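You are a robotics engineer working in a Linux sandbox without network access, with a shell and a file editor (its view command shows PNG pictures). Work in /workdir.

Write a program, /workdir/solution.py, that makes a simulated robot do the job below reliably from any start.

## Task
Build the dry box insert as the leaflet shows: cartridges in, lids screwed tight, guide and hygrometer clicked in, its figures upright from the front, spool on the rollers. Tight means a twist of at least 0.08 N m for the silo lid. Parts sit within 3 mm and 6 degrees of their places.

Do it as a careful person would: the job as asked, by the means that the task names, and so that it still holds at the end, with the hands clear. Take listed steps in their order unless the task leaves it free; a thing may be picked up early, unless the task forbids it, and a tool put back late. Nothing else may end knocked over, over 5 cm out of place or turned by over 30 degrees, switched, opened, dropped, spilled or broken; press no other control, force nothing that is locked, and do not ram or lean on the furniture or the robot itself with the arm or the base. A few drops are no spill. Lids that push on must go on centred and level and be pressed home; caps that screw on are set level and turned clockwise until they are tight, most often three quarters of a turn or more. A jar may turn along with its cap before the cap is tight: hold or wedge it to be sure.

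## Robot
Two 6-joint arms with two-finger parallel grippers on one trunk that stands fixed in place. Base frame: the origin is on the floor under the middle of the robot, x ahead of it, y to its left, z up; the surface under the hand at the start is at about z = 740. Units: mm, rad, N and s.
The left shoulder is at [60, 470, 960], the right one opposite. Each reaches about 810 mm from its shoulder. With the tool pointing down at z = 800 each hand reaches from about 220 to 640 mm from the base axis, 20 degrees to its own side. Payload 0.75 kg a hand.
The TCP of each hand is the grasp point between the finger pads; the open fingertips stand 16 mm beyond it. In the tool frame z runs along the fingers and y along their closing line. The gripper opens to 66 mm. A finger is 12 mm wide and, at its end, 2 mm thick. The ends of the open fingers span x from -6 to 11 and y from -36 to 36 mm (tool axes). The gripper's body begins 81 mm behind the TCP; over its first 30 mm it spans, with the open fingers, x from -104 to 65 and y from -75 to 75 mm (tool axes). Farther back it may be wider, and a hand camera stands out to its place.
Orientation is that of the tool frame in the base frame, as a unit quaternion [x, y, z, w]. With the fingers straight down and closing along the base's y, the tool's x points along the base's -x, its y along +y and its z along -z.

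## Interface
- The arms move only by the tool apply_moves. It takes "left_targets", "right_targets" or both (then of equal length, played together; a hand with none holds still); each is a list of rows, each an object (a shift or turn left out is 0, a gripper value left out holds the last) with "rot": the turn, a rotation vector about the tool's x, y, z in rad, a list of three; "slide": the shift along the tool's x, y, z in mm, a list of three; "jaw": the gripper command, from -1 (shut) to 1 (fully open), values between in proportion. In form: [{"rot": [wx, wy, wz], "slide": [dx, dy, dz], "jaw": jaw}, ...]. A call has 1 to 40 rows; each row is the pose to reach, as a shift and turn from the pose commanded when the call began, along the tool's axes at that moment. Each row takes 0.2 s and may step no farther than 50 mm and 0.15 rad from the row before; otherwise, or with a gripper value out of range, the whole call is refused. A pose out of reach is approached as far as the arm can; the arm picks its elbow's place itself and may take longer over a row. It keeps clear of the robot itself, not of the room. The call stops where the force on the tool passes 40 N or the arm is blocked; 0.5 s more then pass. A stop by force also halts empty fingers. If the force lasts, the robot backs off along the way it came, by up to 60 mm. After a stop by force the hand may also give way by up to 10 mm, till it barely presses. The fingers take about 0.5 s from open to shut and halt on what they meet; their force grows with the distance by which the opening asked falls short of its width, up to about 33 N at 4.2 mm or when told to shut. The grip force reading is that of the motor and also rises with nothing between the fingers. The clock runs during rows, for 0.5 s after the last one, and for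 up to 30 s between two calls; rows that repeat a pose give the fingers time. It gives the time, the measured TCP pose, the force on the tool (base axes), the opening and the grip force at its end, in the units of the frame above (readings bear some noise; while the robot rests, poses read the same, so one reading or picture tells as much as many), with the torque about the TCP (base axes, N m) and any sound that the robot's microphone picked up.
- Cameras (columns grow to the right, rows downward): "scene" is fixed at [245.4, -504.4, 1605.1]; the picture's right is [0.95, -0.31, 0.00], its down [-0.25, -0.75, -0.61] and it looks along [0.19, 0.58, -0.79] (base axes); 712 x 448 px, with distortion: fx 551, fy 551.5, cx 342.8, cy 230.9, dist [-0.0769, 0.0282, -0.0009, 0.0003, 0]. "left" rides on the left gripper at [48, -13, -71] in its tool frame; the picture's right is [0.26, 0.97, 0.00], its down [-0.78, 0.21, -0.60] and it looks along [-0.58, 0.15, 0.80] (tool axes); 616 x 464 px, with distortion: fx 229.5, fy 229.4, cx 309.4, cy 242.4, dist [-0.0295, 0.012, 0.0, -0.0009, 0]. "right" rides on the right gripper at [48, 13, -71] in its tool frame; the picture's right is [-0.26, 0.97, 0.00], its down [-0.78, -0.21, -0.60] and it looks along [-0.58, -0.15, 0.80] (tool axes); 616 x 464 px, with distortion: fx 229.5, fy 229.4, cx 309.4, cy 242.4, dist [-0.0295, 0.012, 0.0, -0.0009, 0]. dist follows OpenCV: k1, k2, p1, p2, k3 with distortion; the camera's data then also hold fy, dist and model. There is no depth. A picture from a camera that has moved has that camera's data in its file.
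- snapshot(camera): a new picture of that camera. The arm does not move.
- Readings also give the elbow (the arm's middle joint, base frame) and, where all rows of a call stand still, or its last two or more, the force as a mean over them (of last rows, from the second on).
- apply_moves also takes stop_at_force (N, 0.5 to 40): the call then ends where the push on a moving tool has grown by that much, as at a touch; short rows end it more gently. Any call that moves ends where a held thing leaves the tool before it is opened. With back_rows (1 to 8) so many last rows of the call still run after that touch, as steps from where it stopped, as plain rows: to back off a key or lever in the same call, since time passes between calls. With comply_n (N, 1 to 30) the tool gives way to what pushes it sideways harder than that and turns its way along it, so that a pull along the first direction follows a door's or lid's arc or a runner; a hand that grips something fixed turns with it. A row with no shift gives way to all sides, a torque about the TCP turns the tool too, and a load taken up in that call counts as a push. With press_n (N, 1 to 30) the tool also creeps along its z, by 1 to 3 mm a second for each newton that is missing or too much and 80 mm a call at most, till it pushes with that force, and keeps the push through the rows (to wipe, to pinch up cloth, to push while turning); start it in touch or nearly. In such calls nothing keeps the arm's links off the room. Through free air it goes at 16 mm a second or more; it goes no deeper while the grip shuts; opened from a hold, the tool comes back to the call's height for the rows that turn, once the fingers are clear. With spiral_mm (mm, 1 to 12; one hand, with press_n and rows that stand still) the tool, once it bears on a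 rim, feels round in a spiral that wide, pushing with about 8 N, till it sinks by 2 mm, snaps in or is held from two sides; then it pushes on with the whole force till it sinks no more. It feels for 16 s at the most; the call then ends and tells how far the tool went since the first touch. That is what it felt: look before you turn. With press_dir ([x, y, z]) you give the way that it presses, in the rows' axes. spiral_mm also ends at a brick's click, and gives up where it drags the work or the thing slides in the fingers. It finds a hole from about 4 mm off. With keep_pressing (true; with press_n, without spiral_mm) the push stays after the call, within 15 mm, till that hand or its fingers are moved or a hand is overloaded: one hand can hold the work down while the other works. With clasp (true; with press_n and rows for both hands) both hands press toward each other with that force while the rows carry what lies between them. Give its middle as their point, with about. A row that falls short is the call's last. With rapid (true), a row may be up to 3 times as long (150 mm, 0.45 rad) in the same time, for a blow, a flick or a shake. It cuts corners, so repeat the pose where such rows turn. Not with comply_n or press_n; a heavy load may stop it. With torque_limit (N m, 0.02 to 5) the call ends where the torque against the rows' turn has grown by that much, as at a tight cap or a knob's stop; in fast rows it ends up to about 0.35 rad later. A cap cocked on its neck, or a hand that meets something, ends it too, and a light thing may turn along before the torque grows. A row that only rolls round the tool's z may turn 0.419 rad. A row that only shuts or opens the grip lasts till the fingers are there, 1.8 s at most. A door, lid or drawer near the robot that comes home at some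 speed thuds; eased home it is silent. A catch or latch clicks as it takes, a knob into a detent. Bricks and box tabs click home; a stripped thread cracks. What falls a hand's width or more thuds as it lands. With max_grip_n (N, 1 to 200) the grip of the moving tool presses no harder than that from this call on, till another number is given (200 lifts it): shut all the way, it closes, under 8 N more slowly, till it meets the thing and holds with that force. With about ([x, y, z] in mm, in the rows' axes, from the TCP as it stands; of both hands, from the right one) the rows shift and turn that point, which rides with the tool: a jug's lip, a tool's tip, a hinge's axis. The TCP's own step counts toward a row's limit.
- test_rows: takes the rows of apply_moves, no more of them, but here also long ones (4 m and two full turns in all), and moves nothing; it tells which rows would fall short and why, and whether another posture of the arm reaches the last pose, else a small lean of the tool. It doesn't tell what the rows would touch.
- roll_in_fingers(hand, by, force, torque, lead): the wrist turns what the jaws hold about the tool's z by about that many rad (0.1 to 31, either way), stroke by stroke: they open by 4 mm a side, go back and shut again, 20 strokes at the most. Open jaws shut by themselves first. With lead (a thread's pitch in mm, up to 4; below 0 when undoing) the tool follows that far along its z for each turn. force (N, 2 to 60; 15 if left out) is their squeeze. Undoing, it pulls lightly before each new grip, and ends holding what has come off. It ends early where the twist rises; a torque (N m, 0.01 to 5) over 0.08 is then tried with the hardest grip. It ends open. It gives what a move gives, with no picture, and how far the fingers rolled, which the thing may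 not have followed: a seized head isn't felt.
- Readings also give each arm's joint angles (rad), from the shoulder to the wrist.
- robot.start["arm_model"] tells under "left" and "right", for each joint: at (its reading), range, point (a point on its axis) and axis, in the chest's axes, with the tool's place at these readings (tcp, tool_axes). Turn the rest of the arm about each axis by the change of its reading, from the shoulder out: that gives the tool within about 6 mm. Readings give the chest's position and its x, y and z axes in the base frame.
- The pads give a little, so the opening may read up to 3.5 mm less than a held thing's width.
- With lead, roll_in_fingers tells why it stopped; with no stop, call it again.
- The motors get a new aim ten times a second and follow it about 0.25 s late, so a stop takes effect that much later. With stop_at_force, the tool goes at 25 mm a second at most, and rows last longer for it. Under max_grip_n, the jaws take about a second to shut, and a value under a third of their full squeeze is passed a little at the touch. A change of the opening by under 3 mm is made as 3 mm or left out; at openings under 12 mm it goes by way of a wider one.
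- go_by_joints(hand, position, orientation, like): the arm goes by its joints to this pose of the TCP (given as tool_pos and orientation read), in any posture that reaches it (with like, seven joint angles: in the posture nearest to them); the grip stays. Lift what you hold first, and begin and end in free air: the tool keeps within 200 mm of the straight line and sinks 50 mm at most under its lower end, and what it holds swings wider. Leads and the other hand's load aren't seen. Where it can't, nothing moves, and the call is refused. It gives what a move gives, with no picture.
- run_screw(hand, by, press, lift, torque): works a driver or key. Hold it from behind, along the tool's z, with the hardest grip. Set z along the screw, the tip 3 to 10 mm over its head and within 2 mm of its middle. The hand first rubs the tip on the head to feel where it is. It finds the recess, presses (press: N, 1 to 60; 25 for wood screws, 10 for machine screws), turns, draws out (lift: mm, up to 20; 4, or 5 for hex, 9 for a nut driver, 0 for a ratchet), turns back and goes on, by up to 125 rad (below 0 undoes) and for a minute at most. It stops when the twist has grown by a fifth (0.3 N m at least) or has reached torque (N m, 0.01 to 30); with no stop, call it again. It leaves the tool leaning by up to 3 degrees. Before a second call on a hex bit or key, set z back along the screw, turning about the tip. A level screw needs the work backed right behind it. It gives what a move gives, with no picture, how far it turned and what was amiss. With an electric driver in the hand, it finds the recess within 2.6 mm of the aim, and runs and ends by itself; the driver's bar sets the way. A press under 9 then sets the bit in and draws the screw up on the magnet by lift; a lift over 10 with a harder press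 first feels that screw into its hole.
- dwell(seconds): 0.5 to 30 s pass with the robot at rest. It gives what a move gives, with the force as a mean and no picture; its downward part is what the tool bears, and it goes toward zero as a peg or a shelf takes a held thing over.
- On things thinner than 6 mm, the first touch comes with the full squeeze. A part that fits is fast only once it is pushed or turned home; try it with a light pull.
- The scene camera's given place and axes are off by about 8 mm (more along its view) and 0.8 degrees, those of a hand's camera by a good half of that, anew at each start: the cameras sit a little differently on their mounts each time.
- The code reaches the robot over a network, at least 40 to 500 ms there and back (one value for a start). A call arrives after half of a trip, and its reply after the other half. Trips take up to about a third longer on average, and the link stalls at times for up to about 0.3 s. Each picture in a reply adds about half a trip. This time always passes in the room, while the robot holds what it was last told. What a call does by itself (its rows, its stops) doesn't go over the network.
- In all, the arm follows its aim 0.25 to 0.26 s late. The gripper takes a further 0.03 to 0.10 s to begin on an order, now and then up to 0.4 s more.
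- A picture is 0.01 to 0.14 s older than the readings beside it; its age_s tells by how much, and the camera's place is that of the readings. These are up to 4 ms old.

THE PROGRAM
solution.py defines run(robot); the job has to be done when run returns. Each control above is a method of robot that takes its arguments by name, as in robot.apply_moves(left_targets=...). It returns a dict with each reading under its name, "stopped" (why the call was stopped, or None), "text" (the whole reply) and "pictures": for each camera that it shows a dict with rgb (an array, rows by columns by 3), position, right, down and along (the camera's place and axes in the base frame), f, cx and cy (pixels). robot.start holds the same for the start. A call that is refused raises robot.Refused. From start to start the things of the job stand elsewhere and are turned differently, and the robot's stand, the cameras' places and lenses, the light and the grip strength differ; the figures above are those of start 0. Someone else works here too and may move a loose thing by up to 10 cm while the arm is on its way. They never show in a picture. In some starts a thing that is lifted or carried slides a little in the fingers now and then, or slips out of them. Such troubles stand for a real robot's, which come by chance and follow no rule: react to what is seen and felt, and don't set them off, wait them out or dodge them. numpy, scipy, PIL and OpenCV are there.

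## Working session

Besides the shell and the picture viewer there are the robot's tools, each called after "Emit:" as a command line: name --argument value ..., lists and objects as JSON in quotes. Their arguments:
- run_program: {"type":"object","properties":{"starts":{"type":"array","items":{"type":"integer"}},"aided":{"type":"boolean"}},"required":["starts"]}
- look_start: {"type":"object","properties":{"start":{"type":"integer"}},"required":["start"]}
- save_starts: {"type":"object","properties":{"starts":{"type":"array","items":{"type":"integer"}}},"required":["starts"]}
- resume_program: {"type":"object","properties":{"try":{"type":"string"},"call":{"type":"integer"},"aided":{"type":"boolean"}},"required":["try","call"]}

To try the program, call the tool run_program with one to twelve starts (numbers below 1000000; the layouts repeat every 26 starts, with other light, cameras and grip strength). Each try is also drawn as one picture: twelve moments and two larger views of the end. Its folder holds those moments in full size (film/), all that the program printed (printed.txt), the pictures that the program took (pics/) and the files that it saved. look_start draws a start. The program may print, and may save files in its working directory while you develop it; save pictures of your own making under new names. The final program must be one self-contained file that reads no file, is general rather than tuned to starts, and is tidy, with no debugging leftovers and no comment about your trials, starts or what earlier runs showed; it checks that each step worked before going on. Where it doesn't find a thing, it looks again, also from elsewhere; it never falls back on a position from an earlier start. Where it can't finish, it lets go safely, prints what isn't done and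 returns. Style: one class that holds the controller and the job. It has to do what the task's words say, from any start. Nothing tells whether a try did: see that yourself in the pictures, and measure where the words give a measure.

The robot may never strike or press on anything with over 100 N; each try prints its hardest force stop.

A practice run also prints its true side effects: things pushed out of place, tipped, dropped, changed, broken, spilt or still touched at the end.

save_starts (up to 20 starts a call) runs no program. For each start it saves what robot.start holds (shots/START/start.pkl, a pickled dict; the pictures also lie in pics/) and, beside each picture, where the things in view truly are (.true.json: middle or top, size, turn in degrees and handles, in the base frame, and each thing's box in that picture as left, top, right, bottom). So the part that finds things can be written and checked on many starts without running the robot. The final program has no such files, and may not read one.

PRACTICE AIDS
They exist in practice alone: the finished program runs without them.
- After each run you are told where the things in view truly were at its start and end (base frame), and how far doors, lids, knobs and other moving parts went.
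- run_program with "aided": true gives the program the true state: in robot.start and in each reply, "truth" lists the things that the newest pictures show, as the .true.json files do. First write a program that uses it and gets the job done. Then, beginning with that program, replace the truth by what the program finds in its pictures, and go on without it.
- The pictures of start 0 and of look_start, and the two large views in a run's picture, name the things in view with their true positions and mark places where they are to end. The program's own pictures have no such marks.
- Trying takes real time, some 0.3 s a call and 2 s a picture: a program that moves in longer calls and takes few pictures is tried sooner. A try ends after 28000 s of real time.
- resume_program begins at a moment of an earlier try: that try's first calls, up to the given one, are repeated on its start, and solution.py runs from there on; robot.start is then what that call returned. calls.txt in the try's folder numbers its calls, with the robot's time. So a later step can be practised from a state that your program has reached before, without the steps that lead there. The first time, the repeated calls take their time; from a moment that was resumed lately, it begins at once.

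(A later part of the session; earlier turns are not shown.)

```bash
cd /workdir && wc -l src/* && cat runs/018_start27/trace.txt | cut -c1-200 | tail -120
```

```text
   75 src/a_geom.py
  108 src/b_shape.py
  144 src/c_fit.py
  130 src/d_parts.py
   85 src/e_arm.py
   68 src/f_plan.py
   83 src/g_kinds.py
   76 src/h_paint.py
  220 src/m_control.py
  132 src/n_find.py
   57 src/n_handle.py
  107 src/o_stand.py
  116 src/p_pick.py
  170 src/q_fit.py
   90 src/r_job.py
 1661 total
 pick  -> True  open 39.5 pitch 40
 HOVER right [  0. -68.   5.]  #248 t469
  see_load v69 -> True 0.93/112 [13.2 -0.2 21.9] tilt -39.6
  see_chassis v69 -> True 0.76/249 [ 0.6  0.6 -0.3]
  see_load v70 -> True 0.88/106 [13.2 -0.2 21.9] tilt -39.6
  see_chassis v70 -> True 0.71/147 [ 0.1  0.1 -0. ]
 lower right [  0. -68.   5.] 1 -> False  [1.9 0.7 5.8] F[ -9. -12.  16.]
 lower right [  0. -68.   5.] 28 -> True  [ 1.4 -0.5 27.7] F[ 4.  4. -5.]
 HOVER right [  0. -68.   5.]  #254 t480
  see_load v71 -> True 0.92/112 [13.2 -0.2 22. ] tilt -39.6
  see_chassis v71 -> True 0.77/245 [-0.3  0.6 -0.1]
  see_load v72 -> True 0.88/107 [13.2 -0.2 21.9] tilt -39.6
  see_chassis v72 -> True 0.69/141 [ 0.2  0.  -0. ]
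 lower right [  0. -68.   5.] 1 -> True  [1.  0.8 5.1] F[-3. -7. 12.]
 lower right [  0. -68.   5.] 1 -> True  [1.  0.8 4.8] F[-3. -5. 14.]
 SITS right hygrometer@[344. -67. 750.] [  0. -68.   5.] 1  #262 t488
  see_chassis v73 -> True 0.78/266 [-0.5  1.1 -0.2]
  see v73 hygrometer@[343. -66. 746.] 3 0.10 (3 0.04) -> True 0.85/101 [ -0. -68.   6.]
 sits  -> True   TRUE[ -0.1 -68.    6. ] y3 t0
 TAMP right hygrometer@[343. -66. 745.]  #263 t488
  SAID heard: snap
  click right -> None  True F[-4. -6. 16.]
 SITS right hygrometer@[343. -66. 745.] [  0. -68.   5.] 0  #269 t499
  see_chassis v74 -> True 0.79/256 [ 0.3 -0.4  0.3]
  see v74 hygrometer@[343. -67. 745.] 3 0.10 (3 0.04) -> True 0.81/112 [ -1. -67.   5.]
 sits  -> True   TRUE[  0.7 -67.3   5. ] y3 t0
BUILD guide [-146.    0.    5.]  #270 t499
 PICK left guide@[491. 283. 744.] [493. 279. 809.]  #270 t499
  see v75 guide@[491. 283. 744.] -> True 0.74/39 
  see v76 guide@[493. 283. 743.] -> True 0.78/54 
  see v77 guide@[492. 283. 744.] 2.00 0.03 -> True 0.76/65 
 pick  -> True  open 18.7 pitch 10
 HOVER left [-146.    0.    5.]  #281 t515
  see_load v78 -> True 0.80/39 [-6.1 -0.3 63.9] tilt 10.3
  see_chassis v78 -> True 0.61/118 [-0.4  0.1  0. ]
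  see_load v79 -> True 0.84/41 [-5.8 -0.4 63.6] tilt 10.2
  see_chassis v79 -> True 0.58/99 [ 0.  0. -0.]
 lower left [-146.    0.    5.] 5 -> False  [ 0.3 -1.1 11.5] F[-1.  2. 16.]
 lower left [-146.    0.    5.] 32 -> True  [-0.1 -0.4 31.8] F[-0.  1. -6.]
 HOVER left [-146.    0.    5.]  #287 t524
  see_load v80 -> True 0.84/41 [-5.7 -0.6 63.7] tilt 10.1
  see_chassis v80 -> True 0.62/118 [-0.2 -0.3 -0.1]
  see_load v81 -> True 0.84/41 [-5.5 -0.7 63.5] tilt 10.1
  see_chassis v81 -> True 0.55/97 [0.1 0.1 0. ]
 lower left [-146.    0.    5.] 5 -> False  [ 0.1 -0.8 11.9] F[ 0.  2. 15.]
 lower left [-146.    0.    5.] 32 -> True  [-1.5 -0.6 32.6] F[-0.  0. -4.]
 HOVER left [-146.    0.    5.]  #293 t530
  see_load v82 -> True 0.84/41 [-5.5 -0.7 63.7] tilt 10.0
  see_chassis v82 -> True 0.64/129 [0.1 0.4 0.1]
  see_load v83 -> True 0.84/41 [-5.4 -0.7 63.6] tilt 9.9
  see_chassis v83 -> True 0.58/100 [ 0.  -0.1 -0. ]
 lower left [-146.    0.    5.] 5 -> False  [ 0.2 -0.5 11.5] F[ 1.  0. 14.]
 lower left [-146.    0.    5.] 32 -> True  [-1.5 -0.4 32.6] F[-0.  0. -4.]
PRINT Setback: the guide doesn't go into its seat.
RECOVER   #299 t536
 SET_DOWN left  #300 t538
  see_load v84 -> True 0.92/45 [-5.5 -0.7 63.7] tilt 9.9
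BUILD guide [-146.    0.    5.]  #307 t548
 SEEK_CHASSIS left  #307 t548
  see_chassis v85 -> True 0.73/290 [1.6 0.3 0. ]
 SITS left guide@[278.  81. 745.] [-146.    0.    5.] 3  #309 t551
  see_chassis v86 -> True 0.73/289 [0.3 0.1 0. ]
  see v86 guide@[279.  80. 746.] 3 0.10 (3 0.04) -> False 0.00/0 [-146.   -0.    6.] TRUTH [380.0, 315.0, 781.0] tilt 0
  see_chassis v87 -> False 0.47/166 [0. 0. 0.]
  SEEK_CHASSIS left  #312 t554
   see_chassis v88 -> True 0.72/282 [-0.   0.2 -0. ]
  see_chassis v89 -> True 0.79/213 [-1.  -0.1  0.1]
  see v89 guide@[279.  80. 746.] 3 0.10 (3 0.04) -> False 0.00/0 [-146.   -0.    6.] TRUTH [380.0, 315.0, 781.0] tilt 0
  see_chassis v90 -> True 0.74/266 [-0.2 -0.9  0. ]
  see v90 guide@[278.  80. 746.] 3 0.10 (3 0.04) -> False 0.00/0 [-146.    0.    6.] TRUTH [380.0, 315.0, 781.0] tilt 0
 sits  -> False  
 see v91 guide@[379. 315. 740.] 10 -> True 0.83/73 
 survey v91 -> None 0.83/73 guide@[380. 313. 740.] spool@[675. 334. 815.]
 PICK left guide@[380. 313. 740.] [380. 309. 805.]  #320 t567
  see v92 guide@[380. 313. 740.] -> True 0.54/20 
  see v93 guide@[379. 314. 740.] -> True 0.77/53 
  see v94 guide@[379. 314. 740.] 2.00 0.03 -> True 0.76/55 
 pick  -> True  open 18.7 pitch 10
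 HOVER left [-146.    0.    5.]  #329 t577
  see_load v95 -> True 0.71/40 [-6.8 -0.1 64.4] tilt 11.1
  see_chassis v95 -> True 0.60/118 [-0.4  0.1 -0. ]
  see_load v96 -> True 0.72/38 [-6.7 -0.1 64. ] tilt 11.2
  see_chassis v96 -> True 0.58/93 [0. 0. 0.]
 lower left [-146.    0.    5.] 5 -> True  [0.6 0.1 4.7] F[-0. -1.  2.]
 lower left [-146.    0.    5.] 3 -> True  [0.4 0.1 2.1] F[ 2. -3. 10.]
 SAID heard: snap
 click left -> None  True F[ 2. -2. 15.]
 SITS left guide@[278.  80. 746.] [-146.    0.    5.] 3  #338 t589
  see_chassis v97 -> True 0.62/130 [-0.1  0.1  0. ]
  see v97 guide@[278.  80. 746.] 3 0.10 (3 0.04) -> True 0.80/56 [-146.    0.    4.]
 sits  -> True   TRUE[-145.7   -1.1    5. ] y1 t0
BUILD spool [ 0.  0. 92.]  #339 t589
 PICK left spool@[675. 334. 815.] [671. 331. 861.]  #339 t589
  see v98 spool@[675. 334. 815.] -> True 0.84/155 
  see v99 spool@[674. 333. 817.] -> True 0.82/124 
  see v100 spool@[674. 333. 817.] 2.00 0.03 -> True 0.80/94 
 pick  -> True  open 41.1 pitch 90
 LAY_SPOOL left [ 0.  0. 92.]  #351 t605
  see_load v101 -> True 0.80/74 [  1.5 -45.6   4. ] tilt -0.0
  see_chassis v102 -> True 0.68/229 [-0.7  0.2 -0. ]
  see v102 spool@[388. -15. 860.] -> True 0.82/285 [ -1.   2. 118.]
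  lower left [ 0.  0. 92.] 12 -> True  [-0.   1.1 10.4] F[-10.   8.   1.]
  see_chassis v103 -> True 0.70/239 [-0.1  0.1  0. ]
  see v103 spool@[387. -14. 842.] -> True 0.81/286 [ -1.   1. 102.]
  lower left [ 0.  0. 92.] 4 -> True  [-0.4  1.6  2.5] F[-10.   6.   0.]
  see_chassis v104 -> True 0.71/238 [-0.1  0.  -0. ]
  see v104 spool@[387. -13. 835.] -> True 0.76/270 [-1.  1. 94.]
  lower left [ 0.  0. 92.] -1 -> True  [-0.1  0.9 -0.9] F[-6.  6.  3.]
 lay_spool  -> spool@[387. -14. 831.]  
 SITS right spool@[387. -14. 831.] [ 0.  0. 92.] 0  #362 t626
  see_chassis v105 -> True 0.70/233 [-0.3 -0.3  0. ]
  see v105 spool@[387. -15. 832.] 3 0.10 (3 0.04) -> True 0.87/306 [-1.  0. 91.]
 sits  -> True   TRUE[ 0.4  0.  92. ] y90 t90
PRINT The insert is built.
END roller  TRUE[-40.1  -0.7  22. ] y-90 t22 TRUE[40.9  0.7 22. ] y-90 t8
END cartridge 
END lid  TRUE[99.   0.9 36. ] y49 t0 TRUE[-98.8  -0.1  36. ] y-114 t0
END hygrometer  TRUE[  0.7 -67.3   5. ] y3 t0
END guide  TRUE[-145.7   -1.1    5. ] y1 t0
END spool  TRUE[ 0.4  0.  92. ] y90 t90
```

```bash
cd /workdir && cat src/a_geom.py src/b_shape.py src/c_fit.py
```

```text
from types import SimpleNamespace

import cv2
import numpy as np
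from scipy.sparse import coo_matrix
from scipy.sparse.csgraph import dijkstra
from scipy.spatial import ConvexHull
from scipy.spatial.transform import Rotation

EX, EY, EZ = np.eye(3)


# ---------------------------------------------------------------- poses

def unit(v):
    v = np.asarray(v, float)
    return v / np.maximum(np.linalg.norm(v, axis=-1, keepdims=True), 1e-12)


def rot(vector):
    return cv2.Rodrigues(np.asarray(vector, float))[0]


def rot_vector(matrix):
    return Rotation.from_matrix(matrix).as_rotvec()


def pose(position=(0, 0, 0), axes=None):
    m = np.eye(4)
    m[:3, 3] = position
    if axes is not None:
        m[:3, :3] = axes
    return m


def flat(x, y, z, yaw=0.0):
    return pose((x, y, z), rot(EZ * yaw))


def inverse(m):
    return pose(-m[:3, :3].T @ m[:3, 3], m[:3, :3].T)


def carry(m, points):
    return np.asarray(points, float) @ m[:3, :3].T + m[:3, 3]


def nudge(step):
    """The pose of a small step: a shift (mm) and a rotation vector."""
    return pose(step[:3], rot(step[3:]))


def gap(a, b):
    """The step from pose a to pose b, in a's axes."""
    d = inverse(a) @ b
    return np.r_[d[:3, 3], rot_vector(d[:3, :3])]


def wrap(angle):
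    return (angle + np.pi) % (2 * np.pi) - np.pi


def heading(v):
    return float(np.arctan2(v[1], v[0]))


def level(yaw):
    return np.array([np.cos(yaw), np.sin(yaw), 0.0])


def between(a, b):
    """The smallest rotation that turns direction a into direction b."""
    axis = np.cross(a, b)
    return rot(unit(axis) * np.arctan2(np.linalg.norm(axis), np.dot(a, b)))


# ---------------------------------------------------------------- shapes
# A shape is a dict. Its "edges" are rows of: a point, the normals of the two faces that meet there,
# and two colour weights. The first weight is high on the part where the edge is an outline, the
# second is high on the first face where both faces show. "tubes" and "blocks" are its solids.

NONE = np.zeros(3)
LIGHT = np.ones(3) / 3
BLUISH = np.array([-0.7, 0.0, 0.7])
GREY = np.array([-0.6, 0.0, 1.0])
PALE = np.array([0.0, 0.0, 1.0])
ORANGE = np.array([1.0, -1.0, -0.1])
BLUE = np.array([-0.8, -0.2, 1.0])
PURPLE = np.array([0.4, -1.0, 0.6])
GREEN = np.array([-1.0, 1.1, -0.1])


def edge_rows(points, first, second, outline, crease):
    points = np.asarray(points, float)
    return np.hstack([np.broadcast_to(np.asarray(v, float), points.shape)
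                      for v in (points, first, second, outline, crease)])


def line(a, b, count, first, second, outline=NONE, crease=NONE):
    along = (np.arange(count)[:, None] + 0.5) / count
    return edge_rows(np.add(a, along * np.subtract(b, a)), first, second, outline, crease)


def arc(centre, radius, count, up=1, out=1, outline=NONE, crease=NONE, span=(0, 360)):
    angle = np.radians(span[0] + (span[1] - span[0]) * (np.arange(count) + 0.5) / count)
    radial = np.c_[np.cos(angle), np.sin(angle), np.zeros(count)]
    return edge_rows(np.add(centre, radius * radial), EZ * up, radial * out, outline, crease)


def oblong(x0, x1, y0, y1, z, counts, out=1, outline=NONE, crease=NONE):
    sides = (((x0, y0), (x1, y0), -EY), ((x1, y0), (x1, y1), EX),
             ((x1, y1), (x0, y1), EY), ((x0, y1), (x0, y0), -EX))
    return np.vstack([line((*a, z), (*b, z), counts[k % 2], EZ, normal * out, outline, crease)
                      for k, (a, b, normal) in enumerate(sides)])


def turned(rows, place):
    axes = place[:3, :3].T
    return np.hstack([carry(place, rows[:, :3]), rows[:, 3:6] @ axes, rows[:, 6:9] @ axes, rows[:, 9:]])


def block(xs, ys, zs):
    return np.array([(x, y, z) for x in xs for y in ys for z in zs], float)


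def shape(edges, tubes=(), blocks=(), sides=()):
    """tubes: (x, y, bore radius, radius, bottom, top), along z; blocks: corners of convex solids;
    sides: (x, y, radius, bottom, top, count, weight) of cylinders whose outline is to be used."""
    hulls = [np.unique(ConvexHull(b).equations.round(6), axis=0) for b in blocks]
    most = max([len(h) for h in hulls], default=1)
    planes = np.array([np.resize(h, (most, 4)) for h in hulls]).reshape(-1, most, 4)
    return {"edges": np.vstack(edges), "tubes": np.array(tubes, float).reshape(-1, 6),
            "blocks": list(blocks), "planes": planes, "sides": sides}


def edges_from(form, eye):
    """The shape's edge rows, with the outlines of its cylinders as seen from the eye."""
    rows = [form["edges"]]
    for x, y, radius, z0, z1, count, weight in form["sides"]:
        to_eye = eye[:2] - (x, y)
        spread = np.arccos(min(radius / max(np.linalg.norm(to_eye), 1e-6), 1.0))
        for side in (-1, 1):
            out = level(heading(to_eye) + side * spread)
            foot = np.array([x, y, 0.0]) + radius * out
            facing = side * np.cross(out, EZ)
            rows.append(line(foot + z0 * EZ, foot + z1 * EZ, count, facing, out, weight, weight))
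    return np.vstack(rows)


def distance_to(form, points):
    """How far each point is, at least, from the shape's solids."""
    gaps = [np.full(len(points), np.inf)]
    if len(form["planes"]):
        gaps.append((np.einsum("nk,bpk->nbp", points, form["planes"][..., :3]) + form["planes"][..., 3]).max(2).min(1))
    for x, y, _, radius, z0, z1 in form["tubes"]:
        gaps.append(np.max([np.hypot(*(points[:, :2] - (x, y)).T) - radius, z0 - points[:, 2], points[:, 2] - z1], 0))
    return np.min(gaps, 0)


def hidden(form, eye, points, swell=-0.3):
    """Which points lie behind the shape's solids (grown by swell), seen from the eye."""
    way = points - eye
    out = np.zeros(len(points), bool)
    with np.errstate(divide="ignore", invalid="ignore"):
        if len(form["planes"]):
            normals = form["planes"][..., :3]
            start = normals @ eye + form["planes"][..., 3] - swell
            rate = np.einsum("nk,bpk->nbp", way, normals)
            at = -start / np.where(np.abs(rate) < 1e-9, 1e-9, rate)
            enter = np.where(rate < -1e-9, at, 0).max(2)
            leave = np.where(rate < -1e-9, 1, at).min(2)
            out |= (np.maximum(enter, 0) < np.minimum(leave, 1)).any(1)
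        for x, y, bore, radius, z0, z1 in form["tubes"]:
            ends = (np.array([[z0 - swell], [z1 + swell]]) - eye[2]) / way[:, 2]
            off = eye[:2] - (x, y)
            a, b = (way[:, :2] ** 2).sum(1), way[:, :2] @ off
            root = np.sqrt(b * b - a * (off @ off - (radius + swell) ** 2))
            enter = np.maximum(np.maximum(ends.min(0), 0), (-b - root) / a)
            leave = np.minimum(np.minimum(ends.max(0), 1), (-b + root) / a)
            widest = np.maximum(*[a * t * t + 2 * b * t + off @ off for t in (enter, leave)])
            out |= (enter < leave) & (widest > max(bore - swell, 0) ** 2 * (bore > 0))
    return out


# ---------------------------------------------------------------- pictures

def project(view, points):
    """Pixels of points given in the camera's axes."""
    z = np.maximum(points[..., 2], 1e-3)
    x, y = points[..., 0] / z, points[..., 1] / z
    k1, k2, p1, p2, k3 = view["dist"]
    r = np.minimum(x * x + y * y, 3.5)
    gain = 1 + r * (k1 + r * (k2 + r * k3))
    return np.stack([view["f"] * (x * gain + 2 * p1 * x * y + p2 * (r + 2 * x * x)) + view["cx"],
                     view["fy"] * (y * gain + p1 * (r + 2 * y * y) + 2 * p2 * x * y) + view["cy"]], -1)


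def sight(view, pixels):
    """Directions, in the camera's axes, in which pixels look."""
    matrix = np.array([[view["f"], 0, view["cx"]], [0, view["fy"], view["cy"]], [0, 0, 1.0]])
    plain = cv2.undistortPoints(np.asarray(pixels, float).reshape(-1, 1, 2), matrix, view["dist"])
    return np.c_[plain.reshape(-1, 2), np.ones(len(plain))]


def sample(image, pixels):
    grid = pixels.astype(np.float32).reshape(len(pixels), -1, 2)
    values = cv2.remap(image, grid[..., 0], grid[..., 1], cv2.INTER_LINEAR, borderMode=cv2.BORDER_REPLICATE)
    return values.reshape(pixels.shape[:-1] + image.shape[2:])


def make_view(picture):
    axes = np.array([picture["right"], picture["down"], picture["along"]], float).T
    left, _, right = np.linalg.svd(axes)
    view = {key: float(picture[key]) for key in ("f", "fy", "cx", "cy")}
    view.update(dist=np.array(picture["dist"], float), given=pose(picture["position"], left @ right), cover=[],
                image=cv2.GaussianBlur(np.asarray(picture["rgb"], np.float32), (0, 0), 0.6))
    return view


def shown_edges(view, form, place, cover=(), border=3):
    """The edges of a shape at a place (camera's axes) that show: their row numbers, points,
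    directions along them and toward their high side, and colour weights."""
    eye = inverse(place)[:3, 3]
    rows = edges_from(form, eye)
    points, first, second = rows[:, :3], rows[:, 3:6], rows[:, 6:9]
    look = unit(eye - points)
    face1, face2 = (first * look).sum(1), (second * look).sum(1)
    weights = np.where(((face1 > 0) & (face2 > 0))[:, None], rows[:, 12:], rows[:, 9:12])
    high = np.where((face1 > 0)[:, None], -second, -first)
    seen = carry(place, points)
    pixels = project(view, seen)
    size = view["image"].shape[1::-1]
    keep = (np.maximum(face1, face2) > 0.06) & weights.any(1) & (seen[:, 2] > 10)
    keep &= (pixels > border).all(1) & (pixels < np.subtract(size, border + 1)).all(1)
    index = np.flatnonzero(keep)
    index = index[~hidden(form, eye, points[index])]
    for other, other_place, swell in [*view["cover"], *cover]:
        back = inverse(other_place)
        index = index[~hidden(other, back[:3, 3], carry(back, seen[index]), swell)]
    return index, points[index], np.cross(first, second)[index], high[index], weights[index]


def edge_normals(view, place, points, along, high):
    pixels = project(view, carry(place, points))
    tangent = unit(project(view, carry(place, points + 0.1 * along)) - pixels)
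    normal = np.c_[-tangent[:, 1], tangent[:, 0]]
    side = ((project(view, carry(place, points + 0.1 * high)) - pixels) * normal).sum(1)
    return pixels, normal * np.where(side < 0, -1, 1)[:, None]


def seek_edges(view, pixels, normal, weights, reach):
    """For each edge point, the offset along its normal of the likeliest step in colour, and its height."""
    offsets = np.arange(-reach - 1.5, reach + 1.6, 0.5)
    tangent = np.c_[-normal[:, 1], normal[:, 0]]
    grid = (pixels[:, None, None] + offsets[:, None, None] * normal[:, None, None]
            + np.array([-1.0, 0.0, 1.0])[:, None] * tangent[:, None, None])
    profile = np.einsum("nosc,nc->no", sample(view["image"], grid), weights) / 3
    slope = (profile[:, 4:] + profile[:, 3:-1] - profile[:, 1:-3] - profile[:, :-4]) / 3
    offsets = offsets[2:-2]
    middle = slope[:, 1:-1]
    peaks = np.where((middle >= slope[:, :-2]) & (middle > slope[:, 2:]), np.maximum(middle, 0), 0)
    best = (np.sqrt(peaks) * np.exp(-0.5 * (offsets[1:-1] / reach) ** 2)).argmax(1)
    row = np.arange(len(best))
    before, top, after = slope[row, best], slope[row, best + 1], slope[row, best + 2]
    shift = np.clip(0.5 * (before - after) / np.minimum(before - 2 * top + after, -1e-6), -1, 1)
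    return offsets[best + 1] + 0.5 * shift, peaks[row, best]


def pixel_rates(view, place, points, normal):
    """How far each edge point moves along its normal for a small step of the shape, in its own axes."""
    seen = carry(place, points)
    slant = np.c_[normal, -(normal * seen[:, :2]).sum(1) / seen[:, 2]] * (view["f"] / seen[:, 2:])
    slant = slant @ place[:3, :3]
    return np.c_[slant, np.cross(points, slant)]


def fit_shape(view, form, start, doubt, cover=(), reaches=(8, 6, 4, 3, 2, 2), prior=None):
    """Draws a shape onto the picture's edges. doubt holds the deviations (mm, rad; in the shape's axes)
    of the prior place, or their covariance. Gives a dict: place, the share and count of the shown
    edge points that were met, and the information that they hold on a step of the shape."""
    doubt = np.asarray(doubt, float)
    stiffness = np.linalg.inv(doubt) if doubt.ndim == 2 else np.diag(1 / doubt ** 2)
    prior = start if prior is None else prior
    place = start
    for reach in reaches:
        _, points, along, high, weights = shown_edges(view, form, place, cover)
        if len(points) < 8:
            return {"place": start, "share": 0.0, "count": 0, "shown": len(points), "info": np.zeros((6, 6))}
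        pixels, normal = edge_normals(view, place, points, along, high)
        offset, height = seek_edges(view, pixels, normal, weights, reach)
        found = pixels + offset[:, None] * normal
        trust = np.clip((height - 1.0) / 5.0, 0, 1)
        for scale in (0.5 * reach, 0.3 * reach, 0.2 * reach):
            miss = ((found - project(view, carry(place, points))) * normal).sum(1)
            weight = trust / (1 + (miss / max(scale, 0.6)) ** 2) ** 2
            rates = pixel_rates(view, place, points, normal)
            info = rates.T @ (rates * weight[:, None])
            place = place @ nudge(np.linalg.solve(info + stiffness,
                                                  rates.T @ (weight * miss) + stiffness @ gap(place, prior)))
    met = (np.abs(miss) < 1.0) & (height > 2.0)
    return {"place": place, "share": float(met.mean()), "count": int(met.sum()), "shown": len(met), "info": info}


def slide_shape(view, form, place, reach, cover=()):
    """Coarse search: turns the place about the camera to where, within reach pixels, the edges agree best."""
    _, points, along, high, weights = shown_edges(view, form, place, cover)
    if len(points) < 8:
        return place, 0.0
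    pick = slice(None, None, max(1, len(points) // 200))
    pixels, normal = edge_normals(view, place, points[pick], along[pick], high[pick])
    if "soft" not in view:
        view["soft"] = cv2.GaussianBlur(view["image"], (0, 0), 1.2)
    steps = np.arange(-reach, reach + 1, 2.0)
    shifts = np.stack(np.meshgrid(steps, steps), -1).reshape(-1, 2)
    at = pixels[:, None] + shifts
    rise = sample(view["soft"], at + 1.5 * normal[:, None]) - sample(view["soft"], at - 1.5 * normal[:, None])
    score = np.tanh(np.einsum("nsc,nc->ns", rise, weights[pick]) / 15).mean(0)
    best = (score - 0.03 * (shifts ** 2).sum(1) / reach ** 2).argmax()
    a, b = unit(sight(view, [pixels.mean(0), pixels.mean(0) + shifts[best]]))
    return pose(axes=between(a, b)) @ place, float(score[best])



def share_shown(view, form, place, cover=()):
    """How much of a shape's edges is neither covered nor beyond the picture's border."""
    whole = len(shown_edges(dict(view, cover=[]), form, place, border=-1e6)[0])
    return len(shown_edges(view, form, place, cover)[0]) / max(whole, 1)
```

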